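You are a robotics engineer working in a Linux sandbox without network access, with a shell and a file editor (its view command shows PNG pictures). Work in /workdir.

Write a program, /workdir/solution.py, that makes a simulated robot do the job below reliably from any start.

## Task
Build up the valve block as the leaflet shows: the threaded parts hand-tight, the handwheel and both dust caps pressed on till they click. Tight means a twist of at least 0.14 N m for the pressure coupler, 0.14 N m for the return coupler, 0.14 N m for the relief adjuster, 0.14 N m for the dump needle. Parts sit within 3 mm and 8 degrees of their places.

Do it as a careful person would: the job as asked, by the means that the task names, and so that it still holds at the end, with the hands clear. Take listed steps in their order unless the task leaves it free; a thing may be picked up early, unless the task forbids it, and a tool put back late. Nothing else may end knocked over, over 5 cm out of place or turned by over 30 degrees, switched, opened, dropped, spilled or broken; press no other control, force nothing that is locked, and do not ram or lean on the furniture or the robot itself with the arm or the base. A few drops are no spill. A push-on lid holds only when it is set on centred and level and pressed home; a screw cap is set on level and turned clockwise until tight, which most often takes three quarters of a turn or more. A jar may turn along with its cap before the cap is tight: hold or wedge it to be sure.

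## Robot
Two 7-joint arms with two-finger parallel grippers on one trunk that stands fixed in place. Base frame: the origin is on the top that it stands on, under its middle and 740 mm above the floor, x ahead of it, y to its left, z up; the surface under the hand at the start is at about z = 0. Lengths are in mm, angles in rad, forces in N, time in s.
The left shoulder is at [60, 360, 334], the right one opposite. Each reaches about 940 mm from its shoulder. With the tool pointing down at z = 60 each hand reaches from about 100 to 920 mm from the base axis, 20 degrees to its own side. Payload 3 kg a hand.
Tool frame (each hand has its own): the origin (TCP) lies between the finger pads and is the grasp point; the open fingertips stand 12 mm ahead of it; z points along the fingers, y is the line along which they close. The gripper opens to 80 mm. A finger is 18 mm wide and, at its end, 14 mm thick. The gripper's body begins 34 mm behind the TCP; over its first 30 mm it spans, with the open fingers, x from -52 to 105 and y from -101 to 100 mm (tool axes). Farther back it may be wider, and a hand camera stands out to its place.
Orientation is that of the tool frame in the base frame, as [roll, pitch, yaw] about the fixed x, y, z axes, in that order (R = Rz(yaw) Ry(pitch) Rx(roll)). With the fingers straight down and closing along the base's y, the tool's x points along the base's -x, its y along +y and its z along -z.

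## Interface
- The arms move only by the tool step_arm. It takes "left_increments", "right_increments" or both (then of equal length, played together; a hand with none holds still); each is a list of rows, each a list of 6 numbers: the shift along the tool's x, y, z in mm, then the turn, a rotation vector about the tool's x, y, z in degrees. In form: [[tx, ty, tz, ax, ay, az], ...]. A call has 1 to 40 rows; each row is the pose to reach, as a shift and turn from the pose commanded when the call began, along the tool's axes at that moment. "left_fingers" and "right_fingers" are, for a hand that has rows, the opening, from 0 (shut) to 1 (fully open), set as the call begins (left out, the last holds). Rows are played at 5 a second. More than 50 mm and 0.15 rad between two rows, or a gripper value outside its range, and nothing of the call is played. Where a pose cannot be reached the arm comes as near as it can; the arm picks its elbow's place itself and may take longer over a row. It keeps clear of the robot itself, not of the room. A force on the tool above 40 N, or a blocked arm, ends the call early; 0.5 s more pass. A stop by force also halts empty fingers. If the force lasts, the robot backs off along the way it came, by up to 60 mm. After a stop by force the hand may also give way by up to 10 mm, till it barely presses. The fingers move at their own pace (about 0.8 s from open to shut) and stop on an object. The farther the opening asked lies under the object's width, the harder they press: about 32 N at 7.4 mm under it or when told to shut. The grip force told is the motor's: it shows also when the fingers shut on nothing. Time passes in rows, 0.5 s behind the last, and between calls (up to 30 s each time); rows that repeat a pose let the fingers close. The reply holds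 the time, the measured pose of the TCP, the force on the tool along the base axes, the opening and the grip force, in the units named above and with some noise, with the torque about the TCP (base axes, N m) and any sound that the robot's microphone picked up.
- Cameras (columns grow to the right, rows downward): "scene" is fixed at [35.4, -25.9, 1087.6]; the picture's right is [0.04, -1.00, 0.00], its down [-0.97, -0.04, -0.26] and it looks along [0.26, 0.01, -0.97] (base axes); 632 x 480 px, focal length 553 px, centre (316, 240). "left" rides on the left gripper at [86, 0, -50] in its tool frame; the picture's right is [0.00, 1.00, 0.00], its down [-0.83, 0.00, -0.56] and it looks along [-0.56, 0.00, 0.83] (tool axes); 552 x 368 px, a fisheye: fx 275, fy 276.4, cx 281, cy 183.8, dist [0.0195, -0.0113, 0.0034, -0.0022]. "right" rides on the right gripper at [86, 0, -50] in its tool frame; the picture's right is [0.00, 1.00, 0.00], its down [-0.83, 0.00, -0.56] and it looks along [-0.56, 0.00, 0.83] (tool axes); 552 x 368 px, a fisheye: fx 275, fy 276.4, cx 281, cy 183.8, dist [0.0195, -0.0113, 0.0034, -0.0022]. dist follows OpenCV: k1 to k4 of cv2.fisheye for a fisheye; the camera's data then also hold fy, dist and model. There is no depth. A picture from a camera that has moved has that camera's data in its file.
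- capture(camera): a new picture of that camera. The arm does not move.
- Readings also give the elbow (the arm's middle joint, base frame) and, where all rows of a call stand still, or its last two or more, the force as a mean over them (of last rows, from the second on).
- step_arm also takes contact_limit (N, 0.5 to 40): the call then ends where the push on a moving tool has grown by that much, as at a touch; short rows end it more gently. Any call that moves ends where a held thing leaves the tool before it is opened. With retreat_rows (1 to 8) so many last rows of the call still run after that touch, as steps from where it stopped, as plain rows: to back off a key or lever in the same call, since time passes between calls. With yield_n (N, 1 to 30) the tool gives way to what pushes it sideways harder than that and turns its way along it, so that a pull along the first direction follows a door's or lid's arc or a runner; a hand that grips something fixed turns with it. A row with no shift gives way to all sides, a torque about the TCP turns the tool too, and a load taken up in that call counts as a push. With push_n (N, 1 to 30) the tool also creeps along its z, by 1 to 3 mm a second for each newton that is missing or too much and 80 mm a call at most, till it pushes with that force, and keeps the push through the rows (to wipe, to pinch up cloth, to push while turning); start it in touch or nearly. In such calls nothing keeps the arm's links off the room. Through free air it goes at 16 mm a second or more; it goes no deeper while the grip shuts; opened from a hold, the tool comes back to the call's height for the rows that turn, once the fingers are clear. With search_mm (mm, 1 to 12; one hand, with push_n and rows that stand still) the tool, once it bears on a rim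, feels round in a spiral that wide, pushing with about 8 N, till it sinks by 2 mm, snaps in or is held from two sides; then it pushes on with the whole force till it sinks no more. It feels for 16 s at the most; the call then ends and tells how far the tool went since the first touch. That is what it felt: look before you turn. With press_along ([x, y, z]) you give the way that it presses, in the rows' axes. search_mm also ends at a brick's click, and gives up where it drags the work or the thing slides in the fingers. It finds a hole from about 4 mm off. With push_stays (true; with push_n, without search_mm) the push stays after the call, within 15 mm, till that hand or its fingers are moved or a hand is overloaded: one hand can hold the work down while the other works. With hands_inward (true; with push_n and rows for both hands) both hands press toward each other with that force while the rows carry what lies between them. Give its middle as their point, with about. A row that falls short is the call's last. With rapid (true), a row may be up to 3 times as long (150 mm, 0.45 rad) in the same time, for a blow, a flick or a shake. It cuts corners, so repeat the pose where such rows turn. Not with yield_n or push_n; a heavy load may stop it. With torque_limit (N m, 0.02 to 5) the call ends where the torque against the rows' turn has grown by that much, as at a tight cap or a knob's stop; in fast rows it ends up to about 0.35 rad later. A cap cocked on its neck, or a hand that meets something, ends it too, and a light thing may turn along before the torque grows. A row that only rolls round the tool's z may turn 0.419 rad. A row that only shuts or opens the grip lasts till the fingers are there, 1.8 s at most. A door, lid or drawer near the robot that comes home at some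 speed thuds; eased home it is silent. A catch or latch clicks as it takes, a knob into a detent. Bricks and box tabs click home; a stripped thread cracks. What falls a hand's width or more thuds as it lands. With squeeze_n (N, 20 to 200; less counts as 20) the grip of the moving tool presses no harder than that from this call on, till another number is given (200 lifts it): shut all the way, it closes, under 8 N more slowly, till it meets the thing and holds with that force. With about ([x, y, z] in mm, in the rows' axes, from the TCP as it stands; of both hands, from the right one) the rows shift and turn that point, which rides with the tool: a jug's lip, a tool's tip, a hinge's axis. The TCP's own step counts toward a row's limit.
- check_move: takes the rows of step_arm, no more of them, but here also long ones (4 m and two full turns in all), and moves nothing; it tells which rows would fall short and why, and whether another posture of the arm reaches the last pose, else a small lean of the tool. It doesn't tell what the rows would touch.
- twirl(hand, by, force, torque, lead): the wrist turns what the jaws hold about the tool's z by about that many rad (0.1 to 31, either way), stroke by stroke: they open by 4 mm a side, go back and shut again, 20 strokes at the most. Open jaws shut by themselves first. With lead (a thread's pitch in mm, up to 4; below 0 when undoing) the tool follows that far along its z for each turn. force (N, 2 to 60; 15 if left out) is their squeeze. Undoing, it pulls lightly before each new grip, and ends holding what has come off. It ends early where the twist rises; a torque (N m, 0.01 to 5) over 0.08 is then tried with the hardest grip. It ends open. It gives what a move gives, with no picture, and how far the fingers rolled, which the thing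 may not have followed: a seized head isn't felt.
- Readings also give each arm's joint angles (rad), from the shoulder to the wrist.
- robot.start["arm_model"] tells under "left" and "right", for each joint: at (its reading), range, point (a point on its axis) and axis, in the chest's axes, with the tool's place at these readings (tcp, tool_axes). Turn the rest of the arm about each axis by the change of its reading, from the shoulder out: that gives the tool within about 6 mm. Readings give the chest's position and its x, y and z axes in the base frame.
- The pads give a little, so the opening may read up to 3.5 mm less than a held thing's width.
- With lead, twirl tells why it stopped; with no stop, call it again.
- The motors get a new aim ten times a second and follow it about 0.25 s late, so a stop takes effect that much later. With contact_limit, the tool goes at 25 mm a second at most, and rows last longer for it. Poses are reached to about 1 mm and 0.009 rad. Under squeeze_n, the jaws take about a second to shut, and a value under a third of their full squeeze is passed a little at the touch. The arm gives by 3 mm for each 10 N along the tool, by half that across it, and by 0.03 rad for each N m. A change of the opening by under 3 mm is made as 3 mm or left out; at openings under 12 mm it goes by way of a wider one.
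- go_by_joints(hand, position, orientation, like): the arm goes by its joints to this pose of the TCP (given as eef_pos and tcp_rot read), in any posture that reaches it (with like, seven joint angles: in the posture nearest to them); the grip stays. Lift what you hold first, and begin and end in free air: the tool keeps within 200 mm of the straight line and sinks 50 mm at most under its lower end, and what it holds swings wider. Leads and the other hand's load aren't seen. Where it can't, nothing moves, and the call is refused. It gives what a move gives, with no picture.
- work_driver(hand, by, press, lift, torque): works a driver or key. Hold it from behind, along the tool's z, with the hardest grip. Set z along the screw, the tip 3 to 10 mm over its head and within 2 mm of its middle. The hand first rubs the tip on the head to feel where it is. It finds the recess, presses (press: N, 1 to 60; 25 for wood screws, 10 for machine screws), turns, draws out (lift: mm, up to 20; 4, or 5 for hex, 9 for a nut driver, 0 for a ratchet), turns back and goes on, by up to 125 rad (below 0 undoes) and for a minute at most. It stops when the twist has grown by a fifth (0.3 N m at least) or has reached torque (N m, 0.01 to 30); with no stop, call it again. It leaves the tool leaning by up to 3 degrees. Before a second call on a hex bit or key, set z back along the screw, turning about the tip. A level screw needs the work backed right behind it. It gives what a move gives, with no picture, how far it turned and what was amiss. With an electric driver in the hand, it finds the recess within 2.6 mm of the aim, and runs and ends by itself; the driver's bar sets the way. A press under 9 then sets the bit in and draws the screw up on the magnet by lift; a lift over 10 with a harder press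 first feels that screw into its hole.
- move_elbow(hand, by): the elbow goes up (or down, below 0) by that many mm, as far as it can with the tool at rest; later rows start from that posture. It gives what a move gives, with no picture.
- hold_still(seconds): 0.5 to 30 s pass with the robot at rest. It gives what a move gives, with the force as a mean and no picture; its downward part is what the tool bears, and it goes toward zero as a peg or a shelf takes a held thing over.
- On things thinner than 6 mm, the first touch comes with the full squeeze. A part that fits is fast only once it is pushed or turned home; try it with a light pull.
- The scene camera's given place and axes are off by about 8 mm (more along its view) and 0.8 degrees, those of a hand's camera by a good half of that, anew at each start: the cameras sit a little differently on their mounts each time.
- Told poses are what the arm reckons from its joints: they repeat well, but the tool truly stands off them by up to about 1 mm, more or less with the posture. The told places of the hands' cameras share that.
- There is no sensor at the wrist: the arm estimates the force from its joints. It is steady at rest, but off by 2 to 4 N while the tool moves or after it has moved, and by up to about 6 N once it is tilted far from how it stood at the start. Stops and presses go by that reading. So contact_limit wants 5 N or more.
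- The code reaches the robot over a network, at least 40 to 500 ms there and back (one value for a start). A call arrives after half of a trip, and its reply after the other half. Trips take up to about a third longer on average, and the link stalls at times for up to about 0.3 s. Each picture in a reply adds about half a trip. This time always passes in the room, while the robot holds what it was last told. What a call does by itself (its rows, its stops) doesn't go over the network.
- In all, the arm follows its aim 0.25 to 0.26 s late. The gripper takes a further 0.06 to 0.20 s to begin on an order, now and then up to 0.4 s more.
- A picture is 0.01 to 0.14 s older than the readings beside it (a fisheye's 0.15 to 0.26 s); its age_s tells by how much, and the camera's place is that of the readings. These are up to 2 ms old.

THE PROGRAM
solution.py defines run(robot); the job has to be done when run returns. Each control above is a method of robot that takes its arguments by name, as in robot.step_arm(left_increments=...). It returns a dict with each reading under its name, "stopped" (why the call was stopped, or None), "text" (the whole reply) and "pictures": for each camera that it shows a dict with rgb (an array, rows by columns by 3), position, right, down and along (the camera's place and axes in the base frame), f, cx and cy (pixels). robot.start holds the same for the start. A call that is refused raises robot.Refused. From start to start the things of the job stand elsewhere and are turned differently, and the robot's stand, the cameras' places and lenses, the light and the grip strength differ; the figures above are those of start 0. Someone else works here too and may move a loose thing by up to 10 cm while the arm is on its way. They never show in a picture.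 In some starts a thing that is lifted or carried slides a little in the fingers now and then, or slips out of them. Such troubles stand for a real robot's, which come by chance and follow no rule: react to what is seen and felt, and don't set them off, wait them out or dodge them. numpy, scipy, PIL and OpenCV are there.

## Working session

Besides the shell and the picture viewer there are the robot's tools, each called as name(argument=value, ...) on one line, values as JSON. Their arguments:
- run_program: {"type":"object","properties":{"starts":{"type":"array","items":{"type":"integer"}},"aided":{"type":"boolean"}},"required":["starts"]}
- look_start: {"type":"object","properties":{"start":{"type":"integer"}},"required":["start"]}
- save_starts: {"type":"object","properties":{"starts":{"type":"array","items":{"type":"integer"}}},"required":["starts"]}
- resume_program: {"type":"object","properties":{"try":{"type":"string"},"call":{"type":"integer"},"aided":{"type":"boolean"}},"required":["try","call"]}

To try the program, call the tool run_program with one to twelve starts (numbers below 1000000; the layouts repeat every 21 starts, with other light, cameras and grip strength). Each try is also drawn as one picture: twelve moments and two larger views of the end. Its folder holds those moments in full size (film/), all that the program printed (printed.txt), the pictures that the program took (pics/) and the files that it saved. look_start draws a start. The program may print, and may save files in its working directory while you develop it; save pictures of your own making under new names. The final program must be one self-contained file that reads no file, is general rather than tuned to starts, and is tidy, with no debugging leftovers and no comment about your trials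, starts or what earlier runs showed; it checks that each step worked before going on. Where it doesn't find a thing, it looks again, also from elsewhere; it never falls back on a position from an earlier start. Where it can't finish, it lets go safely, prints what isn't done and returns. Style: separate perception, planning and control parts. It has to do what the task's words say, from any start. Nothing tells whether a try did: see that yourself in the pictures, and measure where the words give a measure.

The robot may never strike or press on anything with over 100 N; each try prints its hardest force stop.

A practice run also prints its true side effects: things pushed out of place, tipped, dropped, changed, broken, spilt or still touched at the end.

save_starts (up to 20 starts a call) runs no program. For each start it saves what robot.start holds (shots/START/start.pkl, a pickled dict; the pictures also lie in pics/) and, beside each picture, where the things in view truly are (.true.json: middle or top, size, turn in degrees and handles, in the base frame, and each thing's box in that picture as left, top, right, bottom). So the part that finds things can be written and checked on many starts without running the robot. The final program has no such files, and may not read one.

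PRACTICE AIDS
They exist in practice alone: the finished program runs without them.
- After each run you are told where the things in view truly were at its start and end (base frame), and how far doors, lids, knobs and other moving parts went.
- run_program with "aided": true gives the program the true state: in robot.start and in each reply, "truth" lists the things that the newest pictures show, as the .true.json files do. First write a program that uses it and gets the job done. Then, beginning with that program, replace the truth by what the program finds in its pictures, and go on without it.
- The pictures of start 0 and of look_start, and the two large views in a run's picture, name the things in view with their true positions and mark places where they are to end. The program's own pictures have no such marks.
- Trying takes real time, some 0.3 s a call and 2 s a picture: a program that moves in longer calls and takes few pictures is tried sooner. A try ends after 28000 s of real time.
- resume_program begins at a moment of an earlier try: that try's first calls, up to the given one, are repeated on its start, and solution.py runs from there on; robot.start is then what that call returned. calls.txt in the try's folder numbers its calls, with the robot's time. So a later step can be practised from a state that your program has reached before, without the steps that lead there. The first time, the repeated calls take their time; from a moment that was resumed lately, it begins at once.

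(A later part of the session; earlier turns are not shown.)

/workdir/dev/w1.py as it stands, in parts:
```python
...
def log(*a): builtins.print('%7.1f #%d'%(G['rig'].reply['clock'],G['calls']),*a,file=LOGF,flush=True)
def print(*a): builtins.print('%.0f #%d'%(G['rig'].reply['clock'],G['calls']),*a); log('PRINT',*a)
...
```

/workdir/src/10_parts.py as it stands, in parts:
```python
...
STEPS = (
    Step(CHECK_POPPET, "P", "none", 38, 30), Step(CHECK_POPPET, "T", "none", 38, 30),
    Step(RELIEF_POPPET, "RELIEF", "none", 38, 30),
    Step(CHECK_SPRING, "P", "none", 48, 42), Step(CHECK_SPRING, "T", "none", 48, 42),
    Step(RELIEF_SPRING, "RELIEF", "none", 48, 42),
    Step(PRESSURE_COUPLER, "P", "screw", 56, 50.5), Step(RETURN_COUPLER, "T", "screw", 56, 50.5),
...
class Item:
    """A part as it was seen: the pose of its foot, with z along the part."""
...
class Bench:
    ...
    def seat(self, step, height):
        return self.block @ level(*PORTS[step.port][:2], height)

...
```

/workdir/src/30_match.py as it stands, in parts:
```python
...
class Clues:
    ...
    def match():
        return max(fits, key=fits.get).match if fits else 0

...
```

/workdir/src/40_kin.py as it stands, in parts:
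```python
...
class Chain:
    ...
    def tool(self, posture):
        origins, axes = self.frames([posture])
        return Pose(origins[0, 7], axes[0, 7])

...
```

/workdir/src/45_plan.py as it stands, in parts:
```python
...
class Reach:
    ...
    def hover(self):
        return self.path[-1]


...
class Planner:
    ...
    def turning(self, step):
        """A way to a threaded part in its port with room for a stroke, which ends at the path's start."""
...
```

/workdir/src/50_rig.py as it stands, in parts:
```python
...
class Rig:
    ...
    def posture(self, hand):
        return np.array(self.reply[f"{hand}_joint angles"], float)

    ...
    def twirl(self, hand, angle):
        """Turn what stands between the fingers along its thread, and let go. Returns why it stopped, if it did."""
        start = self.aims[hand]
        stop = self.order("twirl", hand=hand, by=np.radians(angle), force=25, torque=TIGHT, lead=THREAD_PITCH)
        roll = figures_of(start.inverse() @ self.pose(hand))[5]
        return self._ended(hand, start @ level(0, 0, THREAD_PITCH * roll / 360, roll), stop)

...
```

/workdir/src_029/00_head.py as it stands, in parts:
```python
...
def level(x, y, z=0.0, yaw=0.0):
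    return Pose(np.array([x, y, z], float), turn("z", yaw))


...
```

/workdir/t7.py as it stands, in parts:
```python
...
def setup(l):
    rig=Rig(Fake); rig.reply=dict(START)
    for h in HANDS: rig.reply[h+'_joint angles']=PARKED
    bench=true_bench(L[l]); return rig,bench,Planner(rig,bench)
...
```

```bash
cd /workdir; awk -v a=560 -v b=585 '{c=$2; sub("#","",c); if (c+0>=a && c+0<=b) print}' runs/030_start106/log.txt | cut -c1-250; echo; grep -n "40 N" runs/030_start107/log.txt | cut -c1-250; grep -n "limit" runs/030_start107/calls.txt | cut -c1-250 | grep -v contact_limit | head
```

```text
 1075.0 #560     step_arm right [262.2   5.8 121.1] yaw-135 w 31.4 F [1.7, -2.7, -1.9] M [0.17, 0.1, -0.2]   
 1076.7 #561     step_arm right [261.9   6.7 114.1] yaw-135 w 31.4 F [-0.1, -1.6, -2.1] M [0.1, -0.12, 0.06]   
 1081.1 #562     step_arm right [262.1   5.8  90.6] yaw-135 w 31.4 F [1.2, -3.6, -0.3] M [0.24, 0.07, -0.09]  stopped in row 17 (right hand): contact 
 1081.1 #562 LOWERED short 0.6 miss [ 0.4 -0.2 -0.5]
 1082.2 #563     step_arm right [262.1   5.8  90.6] yaw-135 w 45.4 F [1.4, -3.3, -0.4] M [0.21, 0.04, -0.09]   
 1084.7 #564     step_arm right [261.8   5.8 175.9] yaw-135 w 45.4 F [0.8, -0.6, -2.1] M [0.06, -0.13, -0.19]   
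 1084.7 #564 ===== relief adjuster at RELIEF
 1084.7 #564 screw
 1090.8 #567     step_arm right [261.7   5.9  90.1] yaw-120 w 45.4 F [0.2, -1.1, 1.0] M [0.01, -0.01, -0.01]   
 1098.7 #568     twirl right [261.9   6.   89.4] yaw120 w 48.6 F [2.0, -2.6, -0.3] M [0.24, 0.14, -0.1] {'fingers rolled': 2.094, 'strokes': 2}  
 1100.7 #569     step_arm right [261.6   5.7  89.4] yaw-120 w 48.6 F [-0.1, -2.4, -1.2] M [0.29, -0.1, -0.08]   
 1108.9 #570     twirl right [262.1   6.2  88.9] yaw120 w 48.6 F [-0.3, -1.2, -0.1] M [0.04, -0.15, -0.09] {'fingers rolled': 2.094, 'strokes': 2}  
 1110.8 #571     step_arm right [262.1   6.3  89.1] yaw-120 w 48.6 F [0.8, -2.0, -0.3] M [0.21, 0.08, 0.02]   
 1156.3 #572     twirl right [262.2   5.7  82.3] yaw-154 w 79.9 F [0.0, -2.0, 0.5] M [0.0, -0.14, -0.04] {'fingers rolled': 2.094, 'strokes': 3}  
 1157.4 #573     step_arm right [261.8   5.8  83.2] yaw-119 w 79.9 F [0.9, -1.3, -0.4] M [0.06, -0.03, 0.0]   
 1203.0 #574     twirl right [262.4   5.8  75.5] yaw-154 w 79.7 F [0.2, -1.5, 1.2] M [0.02, -0.09, 0.16] {'fingers rolled': 2.094, 'strokes': 3}  
 1204.1 #575     step_arm right [261.5   3.9  75.6] yaw-120 w 79.7 F [-1.5, -7.9, 0.8] M [0.3, -0.28, -0.34]   
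 1214.6 #576     twirl right [262.3   4.   75. ] yaw-121 w 48.6 F [1.2, -0.5, 1.1] M [-0.08, 0.05, 0.1] {'fingers rolled': 1.745, 'strokes': 2} the force on the tool passed its limit at 40 N (the readings are from after the stop); the commanded pose 
 1215.5 #577     step_arm right [262.4   4.1  75. ] yaw-121 w 48.6 F [1.3, -0.5, 0.6] M [-0.07, 0.06, 0.11]   
 1217.8 #578     step_arm right [262.    6.4 154.6] yaw-120 w 48.6 F [0.6, -1.8, -1.3] M [0.17, -0.08, -0.07]   
 1217.8 #578 PRINT relief adjuster at RELIEF: the turning was stopped: the force on the tool passed its limit at 40 N (the readings are from after the stop); the commanded pose is now the measured one
 1217.8 #578 ===== relief adjuster at RELIEF
 1217.8 #578 screw
 1227.8 #584     step_arm right [262.1   6.1  90.4] yaw-120 w 48.6 F [1.3, -1.9, 1.5] M [0.13, 0.15, 0.06]   
 1235.8 #585     twirl right [262.2   6.3  89.9] yaw120 w 48.4 F [0.9, -1.8, 0.4] M [0.19, -0.03, -0.09] {'fingers rolled': 2.094, 'strokes': 2}  

260:  922.9 #553     step_arm left [317.9 156.2 103.6] yaw107 w 29.2 F [2.1, -2.4, -9.8] M [-0.05, -0.24, 0.07]  stopped in row 17 (left hand): the force on the tool passed its limit at 40 N (the readings are from after the stop); th 
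```

```bash
cd /workdir && awk -v a=728 -v b=830 '{c=$2; sub("#","",c); if (c+0>=a && c+0<=b) print}' runs/030_start110/log.txt | cut -c1-220
```

```text
 1934.6 #728     step_arm left [241.9 681.5 108.2] yaw62 w 38.9 F [-1.3, 0.2, 1.5] M [-0.08, -0.14, 0.14]   
 1934.6 #728 insert
 1942.1 #732     step_arm left [262.8 183.6 131.2] yaw-28 w 38.9 F [-0.2, 0.2, 2.0] M [0.03, 0.17, 0.15]   
 1943.6 #734 HELD left dump handwheel c[262.8 183.7 124.7] tilt0.1 m0.00 s0 pitch 13 drift [ 0.2  0.1 -0.1] yaw -28
 1945.7 #735     step_arm left [262.9 183.8 125.9] yaw-28 w 38.9 F [-0.2, 0.1, 1.8] M [-0.14, 0.09, 0.19]   
 1947.0 #736     step_arm left [261.9 183.2 119.9] yaw-28 w 38.9 F [-1.3, -0.2, 1.7] M [-0.1, 0.02, 0.08]   
 1950.9 #737     step_arm left [262.1 184.3 103.3] yaw-28 w 38.9 F [0.3, 0.7, 1.2] M [-0.15, 0.1, 0.14]  stopped in row 12 (left hand): contact 
 1950.9 #737 LOWERED short 0.1 miss [-0.3 -0.4 -0.1]
 1952.4 #738     step_arm left [262.1 184.3 103.2] yaw-28 w 53.0 F [0.3, 0.8, 1.3] M [-0.15, 0.1, 0.15]   
 1954.6 #739     step_arm left [262.  183.8 156.2] yaw-28 w 53.0 F [-1.0, -0.5, 0.3] M [0.14, 0.06, 0.07]   
 1954.6 #739 ===== dump handwheel at DUMP
 1954.6 #739 gauge
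 1971.9 #746     step_arm right [262.2 184.3 153.9] yaw-45 w 0.0 F [-2.4, -1.6, 0.4] M [0.24, -0.21, 0.11]   
 1976.1 #747     step_arm right [261.9 184.2 120.5] yaw-45 w 0.0 F [-1.5, -0.1, -1.2] M [-0.03, -0.09, 0.04]   
 1978.7 #748     step_arm right [262.5 183.9 154. ] yaw-45 w 0.0 F [-2.5, -0.6, -0.1] M [0.05, -0.3, -0.02]   
 1978.7 #748 GAUGE dump handwheel at DUMP 91.5 home 86 true None
 1983.1 #750     step_arm right [258.3 155.1 177.9] yaw-28 w 79.6 F [-2.3, -0.1, 0.4] M [0.03, -0.3, 0.16]   
 2002.5 #758     step_arm left [318.  159.4 180.5] yaw168 w 80.1 F [0.5, 0.0, 0.3] M [0.08, 0.26, -0.02]   
 2004.1 #760 examined dump handwheel c[262.8 183.2 100. ] tilt0.0 m0.00 s0
 2004.1 #760 plan ('right', 'pitch 0>0', 'w40.0 o62.0 cost 0.0 3.0 tot 4.5', 'to', [450.0, -150.0, 16.0]) cpu 89
 2028.1 #767     step_arm right [262.8 183.6 137.2] yaw-45 w 61.5 F [-3.2, -0.3, -0.9] M [0.33, -0.35, 0.13]   
 2029.7 #769 confirm dump handwheel c[262.8 183.2 100. ] tilt0.0 m0.63 s3284
 2031.8 #770     step_arm right [262.6 183.4 131.8] yaw-45 w 61.5 F [-2.5, -0.7, 0.7] M [0.25, -0.37, 0.15]   
 2033.1 #771     step_arm right [262.4 183.5 126. ] yaw-45 w 61.5 F [-2.6, -1.1, -0.2] M [0.23, -0.39, 0.25]   
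 2034.9 #772     step_arm right [263.1 182.7 105.6] yaw-45 w 61.5 F [-2.0, -0.8, -0.4] M [0.24, -0.17, 0.2]   
 2034.9 #772 LOWERED short -0.9 miss [0.5 0.2 0.9]
 2037.1 #773     step_arm right [263.1 182.6 105.7] yaw-45 w 38.2 F [-2.0, -0.6, -0.3] M [0.24, -0.16, 0.19]   
 2039.2 #774     step_arm right [262.4 183.1 146.5] yaw-45 w 38.2 F [-3.0, -0.9, -2.4] M [0.25, -0.34, 0.13]   
 2039.2 #774 set_down
 2046.3 #778     step_arm right [ 449.9 -150.2   42.1] yaw-90 w 38.2 F [-1.9, -1.0, -1.2] M [0.19, -0.19, -0.05]   
 2047.7 #779     step_arm right [ 450.  -150.1   35.2] yaw-90 w 38.2 F [-2.6, -0.3, -1.7] M [0.13, -0.27, -0.04]   
 2051.4 #780     step_arm right [ 450.5 -149.4   18.1] yaw-90 w 38.2 F [-3.4, -1.0, -1.2] M [0.22, -0.27, 0.15]  stopped in row 13 (right hand): contact 
 2051.4 #780 LOWERED short 3.1 miss [-0.6 -0.5 -3.1]
 2053.1 #781     step_arm right [ 450.5 -149.3   18.1] yaw-90 w 52.4 F [-2.9, -1.5, -1.3] M [0.24, -0.23, 0.15]   
 2055.8 #782     step_arm right [ 449.5 -150.4   94.9] yaw-90 w 52.4 F [-2.0, -2.0, 0.7] M [0.37, -0.34, 0.07]   
 2055.8 #782 PRINT dump handwheel at DUMP: it stood 6 mm too high
 2055.8 #782 ===== dump handwheel at DUMP
 2059.2 #784     step_arm right [ 425.2 -156.7  103.8] yaw-77 w 80.1 F [-2.5, -0.7, 0.2] M [0.25, -0.21, 0.05]   
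 2068.6 #790 inspect dump handwheel c[ 448.1 -146.9    8.5] tilt0.0 m0.83 s3351
 2068.6 #790 plan ('right', 'pitch 0>0', 'w40.0 o62.0 cost 0.0 0.8 tot 2.1', 'to', [262.0, 184.0, 103.0]) cpu 92
 2075.7 #793     step_arm right [ 448.3 -147.1   45.5] yaw162 w 62.1 F [-2.5, -0.4, -0.5] M [0.14, -0.29, 0.15]   
 2077.3 #795 confirm dump handwheel c[ 448.1 -147.2    8.5] tilt0.0 m0.77 s4599
 2079.5 #796     step_arm right [ 448.7 -147.3   40.3] yaw162 w 62.1 F [-2.2, 0.1, 0.0] M [0.05, -0.32, 0.11]   
 2080.7 #797     step_arm right [ 447.  -146.8   33.2] yaw162 w 62.1 F [-1.0, -0.3, 0.8] M [0.08, -0.16, 0.24]   
 2082.5 #798     step_arm right [ 448.7 -147.3   15.5] yaw162 w 62.1 F [-2.1, -0.1, -0.8] M [-0.03, -0.3, 0.24]   
 2082.5 #798 LOWERED short 0.5 miss [-0.6  0.1 -0.5]
 2084.9 #799     step_arm right [ 448.6 -147.5   15.5] yaw162 w 39.1 F [-2.1, 0.1, -0.9] M [-0.05, -0.3, 0.24]   
 2088.0 #800     step_arm right [ 447.5 -147.1  108.4] yaw162 w 39.1 F [-1.8, -1.3, -1.0] M [0.19, -0.06, 0.13]   
 2088.0 #800 insert
 2094.2 #804     step_arm right [262.1 183.8 130.6] yaw-168 w 39.1 F [-3.7, -1.5, -1.1] M [0.34, -0.41, -0.04]   
 2095.9 #806 HELD right dump handwheel c[262.1 183.7 124.3] tilt0.3 m0.00 s0 pitch 0 drift [ 0.2  0.2 -0. ] yaw -168
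 2098.0 #807     step_arm right [261.6 184.5 125.8] yaw-168 w 39.1 F [-3.5, -1.0, 0.2] M [0.22, -0.33, -0.03]   
 2099.3 #808     step_arm right [261.8 183.5 119.2] yaw-168 w 39.1 F [-3.5, -0.7, -0.8] M [0.14, -0.38, 0.24]   
 2102.6 #809     step_arm right [262.4 184.5 103. ] yaw-168 w 39.1 F [-1.6, -1.8, 0.7] M [0.14, -0.18, 0.23]   
 2102.6 #809 LOWERED short -0.0 miss [-0.6  0.2  0. ]
 2104.1 #810     step_arm right [262.3 184.5 103. ] yaw-168 w 53.0 F [-1.9, -1.6, 0.3] M [0.15, -0.18, 0.24]   
 2106.3 #811     step_arm right [261.8 183.7 156.3] yaw-168 w 53.0 F [-2.6, -0.3, 0.2] M [-0.02, -0.2, -0.09]   
 2106.3 #811 ===== dump handwheel at DUMP
 2106.3 #811 gauge
 2110.2 #814     step_arm right [261.7 183.9 154.3] yaw-165 w 0.0 F [-3.0, -0.5, -1.8] M [-0.04, -0.47, 0.01]   
 2113.6 #815     step_arm right [262.  183.8 118.7] yaw-165 w 0.0 F [-2.3, 0.0, 0.8] M [0.14, -0.22, 0.16]   
 2117.1 #816     step_arm right [262.2 184.2 116.9] yaw-165 w 0.0 F [-4.0, -0.9, 1.8] M [0.14, -0.42, -0.03]  stopped in row 11 (right hand): contact 
 2123.2 #817     step_arm right [262.2 184.  115.6] yaw-165 w 0.0 F [-3.1, -1.3, 1.5] M [0.2, -0.21, 0.09] {'heard': 'snap'} stopped in row 25 (right hand): contact 
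 2125.1 #818     step_arm right [261.6 184.  154. ] yaw-165 w 0.0 F [-2.4, -0.1, -0.5] M [0.1, -0.17, 0.22]   
 2125.1 #818 GAUGE dump handwheel at DUMP 86.6 home 86 true None
 2125.1 #818 ===== pressure dust cap at P
 2132.7 #821     step_arm right [101.2 156.7 109.2] yaw-52 w 79.9 F [-2.4, -0.8, -0.5] M [0.35, -0.22, 0.06]   
 2141.9 #827 inspect pressure dust cap c[109.2 173.6   9. ] tilt0.0 m0.86 s2095
 2141.9 #827 plan ('right', 'pitch 0>0', 'w30.4 o51.0 cost 0.0 1.0 tot 3.7', 'to', [318.0, 256.0, 127.0]) cpu 96
```

```bash
cd /workdir && ls runs/030_start106 | head; grep -n "twirl" runs/030_start106/calls.txt | sed -n 1,40p | cut -c1-260 | tail -22; grep -h "twirl" runs/0[23]*/log.txt | awk '{print}' | grep -c twirl; grep -H "twirl" runs/0[123]*/log.txt | grep -E "w (7[0-9]|80)" | cut -c1-200
```

```text
calls.txt
film
film.png
log.txt
meta.pkl
pics
printed.txt
solution.py
516:516 965.9 s twirl
518:518 975.5 s twirl
520:520 985.4 s twirl
522:522 995.2 s twirl
524:524 1005.1 s twirl
526:526 1022.6 s twirl
568:568 1098.7 s twirl
570:570 1108.9 s twirl
572:572 1156.3 s twirl
574:574 1203.0 s twirl
576:576 1214.6 s twirl
585:585 1235.8 s twirl
587:587 1245.6 s twirl
589:589 1255.5 s twirl
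591:591 1265.4 s twirl
593:593 1275.4 s twirl
595:595 1285.0 s twirl
597:597 1294.6 s twirl
599:599 1309.7 s twirl
644:644 1395.5 s twirl
646:646 1403.4 s twirl
648:648 1411.3 s twirl
2499
runs/029_start1/log.txt: 3187.2 #1413     twirl right [262.7   6.1 128.7] yaw-99 w 79.4 F [-2.4, 0.6, 1.1] M [-0.13, -0.46, -0.01] {'fingers rolled': 1.745, 'strokes': 2} the force on the tool changed
runs/030_start106/log.txt: 1156.3 #572     twirl right [262.2   5.7  82.3] yaw-154 w 79.9 F [0.0, -2.0, 0.5] M [0.0, -0.14, -0.04] {'fingers rolled': 2.094, 'strokes': 3}  
runs/030_start106/log.txt: 1203.0 #574     twirl right [262.4   5.8  75.5] yaw-154 w 79.7 F [0.2, -1.5, 1.2] M [0.02, -0.09, 0.16] {'fingers rolled': 2.094, 'strokes': 3}  
```

```bash
cd /workdir && awk -v a=536 -v b=575 '{c=$2; sub("#","",c); if (c+0>=a && c+0<=b) print}' runs/030_start107/log.txt | cut -c1-220
```

```text
  902.0 #538     step_arm left [ 328.6 -243.1   94.9] yaw47 w 50.0 F [-0.6, 1.3, 0.5] M [-0.21, -0.26, -0.01]   
  903.2 #540 confirm pressure coupler c[ 329.3 -243.1   33. ] tilt0.0 m0.67 s4852
  904.4 #541     step_arm left [ 329.3 -242.7   89.6] yaw47 w 50.0 F [-0.6, 0.6, 0.0] M [-0.15, -0.2, -0.01]   
  905.2 #542     step_arm left [ 330.  -243.5   83.1] yaw47 w 50.0 F [-1.1, 0.2, 1.3] M [-0.1, -0.28, 0.2]   
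  907.5 #543     step_arm left [ 329.  -243.    44.9] yaw47 w 50.0 F [-0.6, 0.5, -0.1] M [-0.1, -0.12, 0.03]   
  907.5 #543 LOWERED short -1.1 miss [-0.1 -0.3  1.1]
  908.7 #544     step_arm left [ 329.1 -243.2   46.3] yaw47 w 29.2 F [-0.5, 1.5, 1.9] M [-0.06, -0.01, -0.09]   
  911.2 #545     step_arm left [ 329.2 -242.8  127.5] yaw47 w 29.2 F [-1.2, -0.4, -1.2] M [0.1, -0.21, -0.2]   
  911.2 #545 insert
  915.7 #548     step_arm left [318.2 155.8 138.7] yaw107 w 29.2 F [-1.9, 1.1, 0.6] M [-0.12, -0.31, -0.09]   
  916.8 #550 HELD left pressure coupler c[318.  155.7 125.7] tilt0.1 m0.00 s0 pitch 0 drift [0.2 0.  0. ] yaw 107
  918.0 #551     step_arm left [318.2 155.8 133.5] yaw107 w 29.2 F [-1.6, 0.4, -0.9] M [0.08, -0.25, -0.08]   
  918.8 #552     step_arm left [317.5 156.5 126.3] yaw107 w 29.2 F [-0.7, 0.6, -1.0] M [-0.15, -0.3, -0.13]   
  922.9 #553     step_arm left [317.9 156.2 103.6] yaw107 w 29.2 F [2.1, -2.4, -9.8] M [-0.05, -0.24, 0.07]  stopped in row 17 (left hand): the force on the tool passed its limit at 40 N (the readings are from after the 
  922.9 #553 LOWERED short 1.6 miss [ 0.  -0.1 -1.6]
  924.1 #554     step_arm left [317.9 156.2 103.6] yaw107 w 43.4 F [-0.3, -0.3, -0.6] M [0.07, -0.16, -0.06]   
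  925.8 #555     step_arm left [317.9 156.3 152.9] yaw107 w 43.4 F [-0.8, 1.2, -0.6] M [-0.09, -0.24, -0.15]   
  925.8 #555 ===== pressure coupler at P
  925.8 #555 screw
  947.1 #562     step_arm right [317.9 155.8 102.3] yaw30 w 45.1 F [0.9, -0.3, 0.8] M [-0.03, 0.12, 0.15]   
  955.0 #563     twirl right [317.7 155.8 101.8] yaw-90 w 45.2 F [0.4, -1.2, 1.4] M [0.14, 0.07, 0.05] {'fingers rolled': 2.094, 'strokes': 2}  
  956.8 #564     step_arm right [317.4 155.9 101.9] yaw30 w 45.2 F [0.3, -0.1, -0.4] M [0.05, 0.07, 0.04]   
  964.6 #565     twirl right [317.8 156.3 100.7] yaw-90 w 45.4 F [0.5, -0.9, 1.2] M [0.09, 0.21, 0.09] {'fingers rolled': 2.094, 'strokes': 2}  
  966.5 #566     step_arm right [318.  156.  101.2] yaw31 w 45.4 F [-0.1, 1.2, 0.0] M [-0.18, 0.13, -0.22]   
  974.3 #567     twirl right [317.9 156.1 100.4] yaw-90 w 44.9 F [-0.2, -1.3, 0.3] M [0.11, 0.08, 0.21] {'fingers rolled': 2.094, 'strokes': 2}  
  976.1 #568     step_arm right [317.8 156.3 100.8] yaw30 w 44.9 F [1.5, -0.3, -0.5] M [0.07, 0.12, 0.04]   
  983.7 #569     twirl right [317.8 155.8 100.3] yaw-90 w 45.2 F [-0.6, 0.5, -0.1] M [0.01, -0.13, 0.08] {'fingers rolled': 2.094, 'strokes': 2}  
  985.5 #570     step_arm right [318.  156.1 100.2] yaw30 w 45.2 F [-1.6, 0.9, -0.2] M [0.1, -0.14, 0.04]   
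  993.5 #571     twirl right [317.6 155.9  99.4] yaw-90 w 45.2 F [0.1, -0.6, 0.9] M [0.01, 0.06, 0.02] {'fingers rolled': 2.094, 'strokes': 2}  
  995.3 #572     step_arm right [317.3 155.9  99.9] yaw30 w 45.2 F [0.1, -0.1, 0.7] M [0.03, 0.08, -0.01]   
 1003.2 #573     twirl right [317.6 156.1  99.6] yaw-90 w 44.9 F [1.0, -1.0, -0.2] M [0.04, 0.31, -0.07] {'fingers rolled': 2.094, 'strokes': 2}  
 1005.0 #574     step_arm right [317.5 155.8  99. ] yaw31 w 44.9 F [1.5, -0.4, -0.5] M [-0.01, 0.18, 0.16]   
 1012.8 #575     twirl right [317.8 156.2  98.5] yaw-90 w 45.2 F [-0.5, -0.4, 1.0] M [0.06, 0.08, -0.05] {'fingers rolled': 2.094, 'strokes': 2}  
```

```bash
cd /workdir && cp solution.py solution_030.py && cat > solution.py <<'EOF'
import numpy as np
def run(robot):
    r=robot.start
    print(r['right_joint angles'], r['right_eef_pos'], r['right_tcp_rot'], r.get('right_elbow'))
    print(r['arm_model']['right']['range'] if 'arm_model' in r else None)
    rows=[[0,0,0,0,0,a] for a in range(10,181,10)]
    print(robot.check_move(right_increments=rows)['text'])
    rows=[[0,0,0,0,0,-a] for a in range(10,61,10)]
    print(robot.check_move(right_increments=rows)['text'])
    r=robot.twirl(hand='right',by=2.0944,force=25,torque=0.25,lead=1.5)
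    print(r['text'])
EOF
```

```text
(no output)
```

resume_program(try="030_start106", call=571)

```text
start 106: the program ran to its end; ended at 1157 s after 3 calls; force stops 0; side effects: none; picture: runs/031_start106/film.png
truly, at the start (base frame, mm): check poppet middle [128.0, 115.0, 21.0], turned -166.0 degrees; check spring middle [264.0, 50.0, 26.0], turned 174.0 degrees; check poppet middle [361.0, -67.0, 31.0], turned -152.0 degrees; check spring middle [423.0, 80.0, 16.0], turned 175.0 degrees; relief poppet middle [107.0, -31.0, 21.0], turned -39.0 degrees; relief spring middle [195.0, 88.0, 8.0], turned -108.0 degrees; pressure coupler middle [158.0, 24.0, 33.0], turned 179.0 degrees; return coupler middle [400.0, -24.0, 28.0], turned 177.0 degrees; relief adjuster middle [324.0, -448.0, 19.0], turned 131.0 degrees; dump needle middle [510.0, -371.0, 28.0], turned 92.0 degrees; pressure dust cap middle [75.0, -95.0, 9.0], turned 168.0 degrees; return dust cap middle [176.0, -231.0, 12.0], turned 59.0 degrees; dump handwheel middle [445.0, 297.0, 9.0], turned 76.0 degrees; leaflet middle [580.0, -86.0, 133.0], turned -96.0 degrees; coupler board middle [290.0, -265.0, 12.0], turned -90.0 degrees
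truly, at the end (base frame, mm): check poppet middle [318.0, -66.0, 51.0], turned -121.0 degrees; check spring middle [318.0, 6.0, 58.0], turned 159.0 degrees; pressure coupler middle [318.0, 6.0, 83.0], turned -163.0 degrees; return coupler middle [318.0, -66.0, 78.0], turned 147.0 degrees; relief adjuster middle [262.0, 6.0, 74.0], turned 175.0 degrees; dump needle middle [510.0, -371.0, 28.0], turned 92.0 degrees; pressure dust cap middle [75.0, -95.0, 9.0], turned 168.0 degrees; return dust cap middle [176.0, -231.0, 12.0], turned 59.0 degrees; dump handwheel middle [445.0, 297.0, 9.0], turned 76.0 degrees; poppet board middle [290.0, 205.0, 10.0], turned -90.0 degrees; coupler board middle [290.0, -265.0, 12.0], turned -90.0 degrees; leaflet middle [580.0, -86.0, 133.0], turned -96.0 degrees
[0.883, 0.155, 0.168, 2.662, -0.075, 0.33, 0.07] [261.9, 5.9, 89.1] [3.14, -0.004, -2.091] [132.1, -250.9, 634.0]
[[-2.86234, 2.86234], [-1.72788, 1.72788], [-2.86234, 2.86234], [0.10472, 3.03687], [-2.86234, 2.86234], [-0.57596, 3.12414], [-3.64774, 2.07694]]
right hand would fall short: row 17, 18 (row 17: the arm would meet the robot's body; short by 0.0 mm and 0.07 rad; another posture of the arm reaches the last pose)
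every row is in reach
clock: 1156.7
left_eef_pos: [-212.4, 825.8, 446.6]
left_tcp_rot: [3.11, 0.03, -1.845]
left_contact_force: [-0.1, -1.3, 0.0]
left_mean force: [-0.07, -1.35, -0.02]
left_moment: [-0.11, -0.58, 0.06]
left_width: 79.8
left_gripper_force: 0.0
left_joint angles: [-2.005, -0.101, -0.089, 1.901, -0.01, 1.299, -0.796]
left_elbow: [32.1, 402.1, 657.0]
right_eef_pos: [262.0, 5.9, 81.4]
right_tcp_rot: [-3.136, -0.005, -2.686]
right_contact_force: [1.6, -2.2, -0.6]
right_mean force: [1.45, -2.23, -0.54]
right_moment: [0.09, 0.11, -0.15]
right_width: 79.9
right_gripper_force: 0.0
right_joint angles: [0.841, 0.183, 0.201, 2.656, -0.12, 0.316, 0.698]
right_elbow: [138.8, -247.1, 630.0]
chest position: [-0.2, 0.1, 334.1]
chest axes: [[1.0, 0.0, 0.0], [0.0, 1.0, 0.0], [0.0, 0.0, 1.0]]
fingers rolled: 2.094
strokes: 3
```

View /workdir/runs/031_start106/film.png

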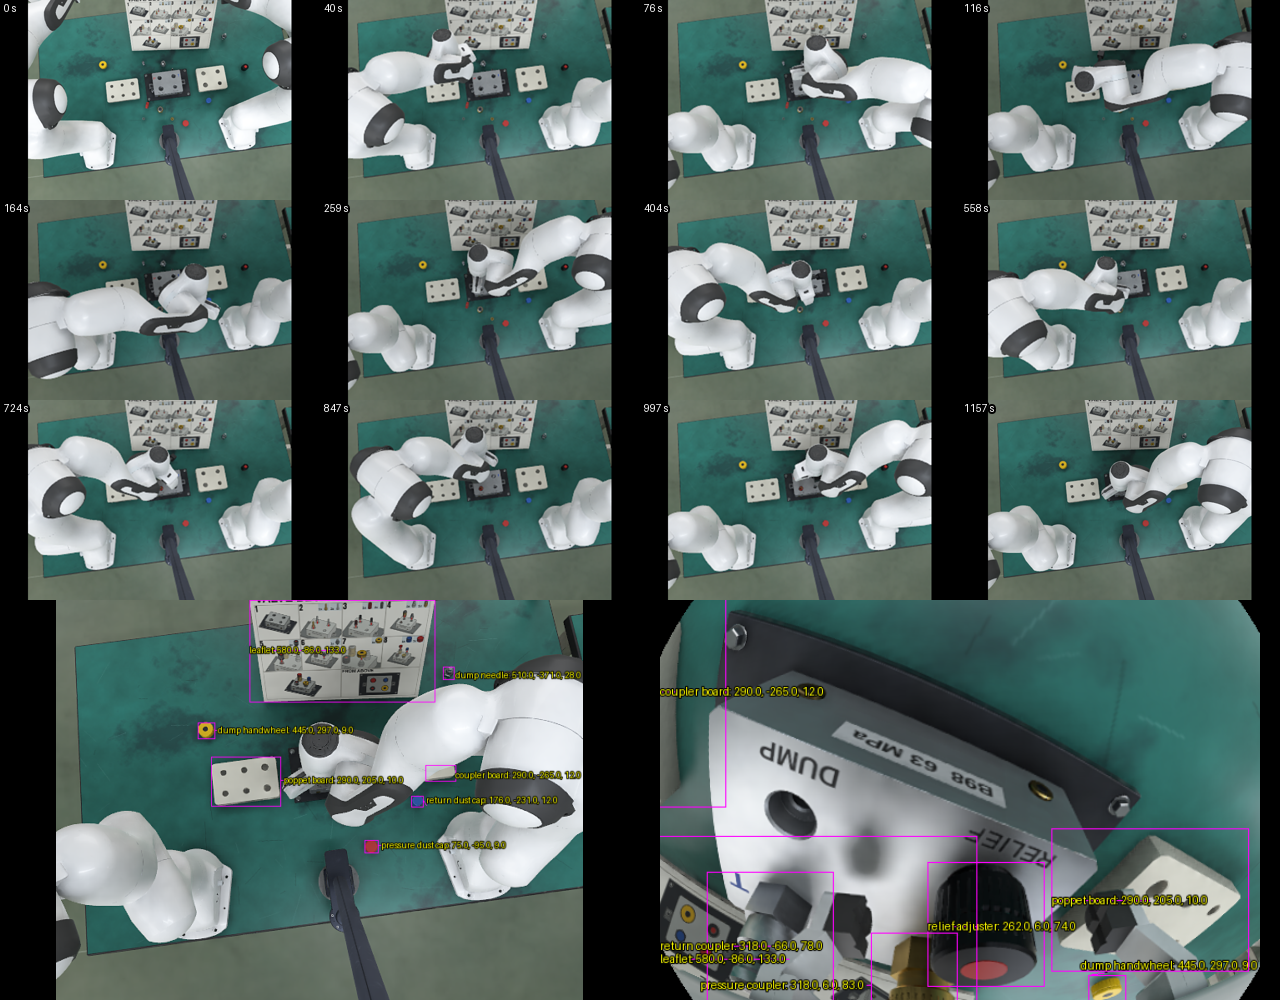

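```bash
cd /workdir && for d in runs/*_start1 runs/*_start22 runs/*_start43 runs/030_start106; do [ -f $d/log.txt ] && echo $d && awk '/===== relief adjuster/{f=1} /===== dump needle/{f=0} f&&/twirl/' $d/log.txt | head -4 | cut -c1-170; done; python - <<'EOF'
import glob,re
# long twirl calls
for f in sorted(glob.glob('runs/*/log.txt')):
    prev=None
    for l in open(f):
        m=re.match(r'\s*([\d.]+) #(\d+)',l)
        if not m: continue
        t=float(m[1])
        if ' twirl ' in l and prev and t-prev>20: print(f,round(t-prev),l[:200].strip())
        prev=t
EOF
```

```text
runs/020_start1
 2533.7 #1185     twirl left [262.6   6.3  90.1] yaw60 w 0.0 F [0.0, 0.2, -0.4] M [-0.07, 0.03, -0.16] {'fingers rolled': 0.0, 'strokes': 0} the jaws are shut, and hold n
 2885.2 #1347     twirl right [261.9   5.6  89.7] yaw-60 w 48.3 F [-2.5, 1.3, 1.6] M [-0.05, -0.36, -0.06] {'fingers rolled': 2.094, 'strokes': 2}  
 2896.0 #1349     twirl right [261.6   6.   89. ] yaw-60 w 48.3 F [-2.9, 1.9, -0.4] M [-0.03, -0.47, 0.06] {'fingers rolled': 2.094, 'strokes': 2}  
 2906.7 #1351     twirl right [261.9   5.6  88.7] yaw-60 w 48.6 F [-1.3, 2.5, 1.9] M [-0.21, -0.17, -0.05] {'fingers rolled': 2.094, 'strokes': 2}  
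runs/029_start1
 3136.6 #1409     twirl right [262.    5.7  89.4] yaw120 w 48.3 F [-3.7, 2.5, 0.7] M [-0.31, -0.51, -0.04] {'fingers rolled': 2.094, 'strokes': 2}  
 3147.3 #1411     twirl right [261.5   6.5  88.6] yaw120 w 48.6 F [-3.0, 2.9, 0.4] M [-0.15, -0.6, -0.02] {'fingers rolled': 2.094, 'strokes': 2}  
 3187.2 #1413     twirl right [262.7   6.1 128.7] yaw-99 w 79.4 F [-2.4, 0.6, 1.1] M [-0.13, -0.46, -0.01] {'fingers rolled': 1.745, 'strokes': 2} the force on the tool c
 3209.3 #1420     twirl right [261.9   5.5  89.9] yaw-60 w 48.3 F [-1.8, 2.6, 0.4] M [-0.14, -0.47, 0.01] {'fingers rolled': 2.094, 'strokes': 2}  
runs/025_start43
 1169.8 #690     twirl right [262.6   5.4  89.3] yaw-60 w 48.6 F [2.8, -0.2, 0.0] M [0.08, 0.22, 0.16] {'fingers rolled': 2.094, 'strokes': 2}  
 1179.7 #692     twirl right [262.6   5.9  89.3] yaw-60 w 48.6 F [5.4, -1.2, -1.2] M [0.23, 0.5, 0.09] {'fingers rolled': 2.094, 'strokes': 2}  
 1189.9 #694     twirl right [262.5   6.   88.9] yaw-60 w 48.2 F [1.8, -0.3, -0.2] M [0.14, 0.04, 0.1] {'fingers rolled': 2.094, 'strokes': 2}  
 1200.0 #696     twirl right [262.7   5.3  88.7] yaw-60 w 48.6 F [3.3, -0.6, 0.3] M [0.02, 0.27, 0.26] {'fingers rolled': 2.094, 'strokes': 2}  
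runs/030_start106
 1098.7 #568     twirl right [261.9   6.   89.4] yaw120 w 48.6 F [2.0, -2.6, -0.3] M [0.24, 0.14, -0.1] {'fingers rolled': 2.094, 'strokes': 2}  
 1108.9 #570     twirl right [262.1   6.2  88.9] yaw120 w 48.6 F [-0.3, -1.2, -0.1] M [0.04, -0.15, -0.09] {'fingers rolled': 2.094, 'strokes': 2}  
 1156.3 #572     twirl right [262.2   5.7  82.3] yaw-154 w 79.9 F [0.0, -2.0, 0.5] M [0.0, -0.14, -0.04] {'fingers rolled': 2.094, 'strokes': 3}  
 1203.0 #574     twirl right [262.4   5.8  75.5] yaw-154 w 79.7 F [0.2, -1.5, 1.2] M [0.02, -0.09, 0.16] {'fingers rolled': 2.094, 'strokes': 3}  
runs/022_start13/log.txt 20 1893.9 #744     twirl left [ 212.  -266.    78.4] yaw59 w 37.8 F [-1.7, -0.5, 0.8] M [0.07, -0.37, 0.3] {'fingers rolled': 0.873, 'strokes': 3} the twist at the wrist rose to the torque asked for
runs/029_start1/log.txt 38 3187.2 #1413     twirl right [262.7   6.1 128.7] yaw-99 w 79.4 F [-2.4, 0.6, 1.1] M [-0.13, -0.46, -0.01] {'fingers rolled': 1.745, 'strokes': 2} the force on the tool changed by as much as was asked
runs/029_start9/log.txt 21 2662.6 #1071     twirl left [ 211.9 -266.6   76.6] yaw59 w 37.7 F [-1.6, -2.1, 0.3] M [0.3, -0.22, 0.09] {'fingers rolled': 0.873, 'strokes': 3} the twist at the wrist rose to the torque asked for
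runs/030_start106/log.txt 46 1156.3 #572     twirl right [262.2   5.7  82.3] yaw-154 w 79.9 F [0.0, -2.0, 0.5] M [0.0, -0.14, -0.04] {'fingers rolled': 2.094, 'strokes': 3}
runs/030_start106/log.txt 46 1203.0 #574     twirl right [262.4   5.8  75.5] yaw-154 w 79.7 F [0.2, -1.5, 1.2] M [0.02, -0.09, 0.16] {'fingers rolled': 2.094, 'strokes': 3}
```

```bash
cd /workdir && cat > solution.py <<'EOF'
import numpy as np
def show(r):
    print(r['clock'], r['right_joint angles'], r['right_eef_pos'], round(np.degrees(r['right_tcp_rot'][2])), r['right_width'], r['right_moment'], r.get('fingers rolled'), r.get('strokes'), r['stopped'])
def run(robot):
    show(robot.start)
    for k in range(2):
        show(robot.twirl(hand='right',by=1.7,force=25,torque=0.25,lead=1.5))
        show(robot.twirl(hand='right',by=0.39,force=25,torque=0.25,lead=1.5))
        show(robot.step_arm(right_increments=[[0,0,0,0,0,-a] for a in range(20,121,20)]))
    for k in range(3):
        show(robot.twirl(hand='right',by=2.0944,force=25,torque=0.25,lead=1.5))
        show(robot.step_arm(right_increments=[[0,0,0,0,0,-a] for a in range(20,121,20)]))
EOF
```

```text
(no output)
```

resume_program(try="030_start106", call=571)

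```text
start 106: the program ran to its end; ended at 1182 s after 12 calls; force stops 3, the hardest at 48 N; side effects: none; picture: runs/032_start106/film.png
truly, at the start (base frame, mm): check poppet middle [128.0, 115.0, 21.0], turned -166.0 degrees; check spring middle [264.0, 50.0, 26.0], turned 174.0 degrees; check poppet middle [361.0, -67.0, 31.0], turned -152.0 degrees; check spring middle [423.0, 80.0, 16.0], turned 175.0 degrees; relief poppet middle [107.0, -31.0, 21.0], turned -39.0 degrees; relief spring middle [195.0, 88.0, 8.0], turned -108.0 degrees; pressure coupler middle [158.0, 24.0, 33.0], turned 179.0 degrees; return coupler middle [400.0, -24.0, 28.0], turned 177.0 degrees; relief adjuster middle [324.0, -448.0, 19.0], turned 131.0 degrees; dump needle middle [510.0, -371.0, 28.0], turned 92.0 degrees; pressure dust cap middle [75.0, -95.0, 9.0], turned 168.0 degrees; return dust cap middle [176.0, -231.0, 12.0], turned 59.0 degrees; dump handwheel middle [445.0, 297.0, 9.0], turned 76.0 degrees; leaflet middle [580.0, -86.0, 133.0], turned -96.0 degrees; coupler board middle [290.0, -265.0, 12.0], turned -90.0 degrees
truly, at the end (base frame, mm): pressure coupler middle [318.0, 6.0, 84.0], turned -160.0 degrees; return coupler middle [318.0, -66.0, 78.0], turned 147.0 degrees; relief adjuster middle [262.0, 6.0, 72.0], turned 78.0 degrees; dump needle middle [510.0, -371.0, 28.0], turned 92.0 degrees; pressure dust cap middle [75.0, -95.0, 9.0], turned 168.0 degrees; return dust cap middle [176.0, -231.0, 12.0], turned 59.0 degrees; dump handwheel middle [445.0, 297.0, 9.0], turned 76.0 degrees; poppet board middle [290.0, 205.0, 10.0], turned -90.0 degrees; coupler board middle [290.0, -265.0, 12.0], turned -90.0 degrees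; leaflet middle [580.0, -86.0, 133.0], turned -96.0 degrees
1110.8 [0.883, 0.155, 0.168, 2.662, -0.075, 0.33, 0.07] [261.9, 5.9, 89.1] -120 48.6 [0.21, 0.08, 0.02] None None None
1118.4 [1.014, 0.154, 0.045, 2.665, -0.019, 0.323, 1.733] [262.2, 5.7, 88.6] 142 48.4 [0.17, 0.13, -0.03] 1.693 2 None
1131.3 [0.901, 0.157, 0.148, 2.663, -0.07, 0.323, 1.093] [262.4, 5.9, 88.2] -179 48.4 [0.17, 0.07, -0.08] 0.384 1 None
1132.9 [0.721, 0.164, 0.312, 2.665, -0.162, 0.325, 0.042] [262.1, 5.2, 87.9] -115 48.4 [-0.01, -0.19, 0.08] None None stopped in row 5 (right hand): the force on the tool passed its limit at 40 N (the readings are from after the stop); the commanded pose is now the measured one
1140.3 [0.965, 0.159, 0.093, 2.663, -0.033, 0.325, 1.648] [261.8, 6.3, 87.6] 148 48.4 [0.42, 0.12, 0.04] 1.693 2 None
1152.5 [0.869, 0.162, 0.18, 2.662, -0.08, 0.328, 1.11] [261.8, 5.9, 87.2] -179 48.4 [0.06, 0.17, -0.07] 0.384 1 None
1154.3 [0.642, 0.155, 0.379, 2.684, -0.182, 0.33, -0.14] [260.2, -4.0, 87.3] -104 48.2 [0.2, -0.17, -0.17] None None stopped in row 6 (right hand): the force on the tool passed its limit at 48 N (the readings are from after the stop); the commanded pose is now the measured one
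1170.8 [0.695, 0.159, 0.346, 2.674, -0.138, 0.339, 0.478] [255.8, 0.5, 86.5] -140 48.2 [0.13, 0.25, -0.08] 2.094 3 None
1172.5 [0.541, 0.141, 0.428, 2.737, -0.471, 0.232, -0.602] [261.2, -13.4, 87.2] -64 46.8 [0.16, 0.14, 0.09] None None stopped in row 6 (right hand): the force on the tool passed its limit at 45 N (the readings are from after the stop); the commanded pose is now the measured one
1175.0 [0.489, 0.141, 0.463, 2.737, -0.396, 0.244, -0.705] [269.0, -18.7, 87.6] -63 0.0 [0.12, 0.04, 0.04] 0.0 0 the jaws are shut, and hold nothing
1177.0 [0.073, 0.185, 0.824, 2.726, -0.62, 0.286, -2.649] [271.3, -23.4, 89.0] 57 0.0 [-0.01, 0.11, 0.1] None None None
1179.2 [0.054, 0.173, 0.841, 2.735, -0.597, 0.279, -2.67] [271.5, -24.9, 90.7] 57 0.0 [0.17, 0.0, 0.04] 0.0 0 the jaws are shut, and hold nothing
1181.8 [-0.635, 1.161, 1.422, 2.628, -1.555, 1.141, -3.643] [271.4, -24.6, 89.7] 142 0.0 [0.22, 0.17, -0.06] None None None
```

```bash
cd /workdir && cat t7.py | head -30; cat > c9.py <<'EOF'
from t7 import *
from multiprocessing import Pool
def one(l):
    rig,B,plan=setup(l); out=[]
    for st in STEPS[:10]:
        it=[i for i in B.loose if i.kind is st.kind][0]; B.loose.remove(it)
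        B.fitted.append(Item(st.kind,B.seat(st,st.entry)))
        if st.fastening=='screw':
            o=[]
            for k in range(3):
                r=plan.turning(st)
                if not r: o.append('NONE'); continue
                ch=rig.chains[r.hand]; q=r.posture.copy()
                sg=1 if np.allclose(ch.tool(q+np.eye(7)[6]*0.5).R,(r.hover@level(0,0,0,np.degrees(0.5))).R,atol=0.05) else -1
                e=q[6]+sg*np.radians(r.stroke)
                o.append('%s%d y%d %.2f/%.2f'%(r.hand[0],r.stroke,np.degrees(np.arctan2(r.hover.R[1,0],r.hover.R[0,0])).round(),min(q[6]-ch.low[6],ch.high[6]-q[6]),min(e-ch.low[6],ch.high[6]-e)))
            out.append(st.port+': '+', '.join(sorted(set(o),key=lambda s:float(s.split('/')[-1]) if '/' in s else -9)[:2]))
        B.fitted[-1].pose=B.seat(st,st.home)
    return l,' | '.join(out)
if __name__=='__main__':
    for r in Pool(2).imap(one,eval(sys.argv[1])): print(*r,flush=True)
EOF
OMP_NUM_THREADS=1 timeout 550 python c9.py "[0,1,2,3,5,6,9,12,13,20]"
```

```text
from lib import *
exec(open('src/50_rig.py').read()); exec(open('dev/d1.py').read())
class Fake:
    start=START
def setup(l):
    rig=Rig(Fake); rig.reply=dict(START)
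    for h in HANDS: rig.reply[h+'_joint angles']=PARKED
    bench=true_bench(L[l]); return rig,bench,Planner(rig,bench)
def chain(plan,step,item,always=False):
    bench=plan.bench; out=[]; t=time.time(); loud=always
    for k in range(4):
        r=plan.transfer(item,plan.seat_targets(step)); final=r is not None
        r=r or plan.restaging(item)
        if r is None: out.append('NONE'); loud=True; break
        pick,g=r,r.grasp; held=g.held(pick.goal); pl=r.onward
        if pl is None: out.append('flaky'); loud=True; continue
        out.append(f"[{pick.hand} {angle_between(pick.goal.z,-UP):.0f}>{angle_between(pl.goal.z,-UP):.0f} c{g.cost:.1f} {pick.cost:.1f} {pl.cost:.1f} tcp{held.pose.inverse().p.round()} len{bearing(item.kind,held.pose)[1]} to{(pl.goal@held.pose).p.round()}]")
        loud|=g.cost>1.9 or pick.cost>4 or pl.cost>4 or not final or item.tilt>5
        if final: break
        bench.loose.remove(item); item=Item(item.kind,pl.goal@held.pose); item.pose.p[2]-=1; bench.loose.append(item)
    bench.loose.remove(item); t=time.time()-t
    return (' '.join(out)+f' {t:.1f}s') if loud or t>4 else None
if __name__=='__main__':
  for l in map(int,sys.argv[1:]):
    rig,bench,plan=setup(l)
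    for step in STEPS:
        item=[i for i in bench.loose if i.kind is step.kind][0]
        if item.tilt:
            f=Item(item.kind,Pose(item.centre,np.eye(3))@level(0,0,0,180)@Pose(-item.centre,np.eye(3))@item.pose); bench.loose.remove(item); bench.loose.append(f)
            print(l,step,item.centre,'flipped',chain(plan,step,f)); bench.loose.append(item)
0 P: r120 y-110 2.21/0.12, r120 y-90 2.64/0.55 | T: l120 y140 1.71/1.92, l120 y140 1.70/1.93 | RELIEF: l120 y60 2.65/0.55, l120 y60 2.67/0.57 | DUMP: l60 y-130 0.29/1.34, l60 y-130 0.45/1.50
1 P: l120 y80 2.82/0.73, l120 y110 2.37/1.27 | T: l120 y140 1.75/1.88, l120 y140 1.74/1.89 | RELIEF: r120 y60 0.71/2.80, r120 y60 0.83/2.80 | DUMP: r60 y-120 2.43/1.38, l60 y-130 0.40/1.45
2 P: r120 y10 1.80/1.83, r120 y20 1.55/2.08 | T: r120 y-40 2.56/1.07, r120 y-30 2.21/1.42 | RELIEF: r120 y60 1.03/2.60, r120 y60 1.01/2.62 | DUMP: r60 y-130 1.72/0.67, r60 y-120 1.93/0.88
3 P: l120 y100 2.31/1.32, l120 y100 2.27/1.36 | T: l120 y140 1.60/2.03, l120 y140 1.54/2.09 | RELIEF: l120 y60 2.81/0.72, l120 y60 2.81/0.82 | DUMP: l60 y-130 0.23/1.28, l60 y-130 0.31/1.35
5 P: r120 y30 1.46/2.17 | T: r120 y-30 2.50/1.13, r120 y-20 2.33/1.30 | RELIEF: r120 y60 1.03/2.60, r120 y60 1.01/2.62 | DUMP: r60 y-130 1.58/0.53, r60 y-120 1.67/0.63
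6 P: l120 y70 2.27/0.18, r120 y20 1.52/2.11 | T: r120 y-30 2.26/1.37, r120 y-30 1.92/1.71 | RELIEF: r120 y60 1.00/2.63, r120 y60 0.67/2.77 | DUMP: r60 y-120 2.16/1.12, r60 y-120 2.22/1.17
9 P: l120 y90 2.29/1.34, l120 y100 2.23/1.40 | T: l120 y80 2.55/1.08, l120 y80 2.49/1.14 | RELIEF: l120 y60 2.82/0.81, l120 y60 2.77/0.86 | DUMP: l60 y60 2.84/1.79, l60 y60 2.77/1.91
12 P: l120 y90 2.48/1.15, l120 y90 2.43/1.20 | T: l120 y140 1.63/2.00, l120 y150 1.50/2.13 | RELIEF: l120 y60 2.75/0.65, l120 y60 2.76/0.66 | DUMP: l60 y-130 0.20/1.24, l60 y-130 0.21/1.26
13 P: l120 y90 2.33/1.31, l120 y100 2.13/1.50 | T: l120 y80 2.50/1.13, l120 y80 2.47/1.16 | RELIEF: l120 y60 2.81/0.72, l120 y60 2.81/0.82 | DUMP: l60 y60 2.85/1.83, l60 y60 2.83/1.85
20 P: r120 y10 1.82/1.81, r120 y30 1.43/2.20 | T: r120 y-30 2.43/1.20, r120 y-20 2.33/1.30 | RELIEF: r120 y60 1.04/2.59, r120 y60 1.03/2.60 | DUMP: r60 y-130 1.67/0.62, r60 y-120 1.74/0.69
```

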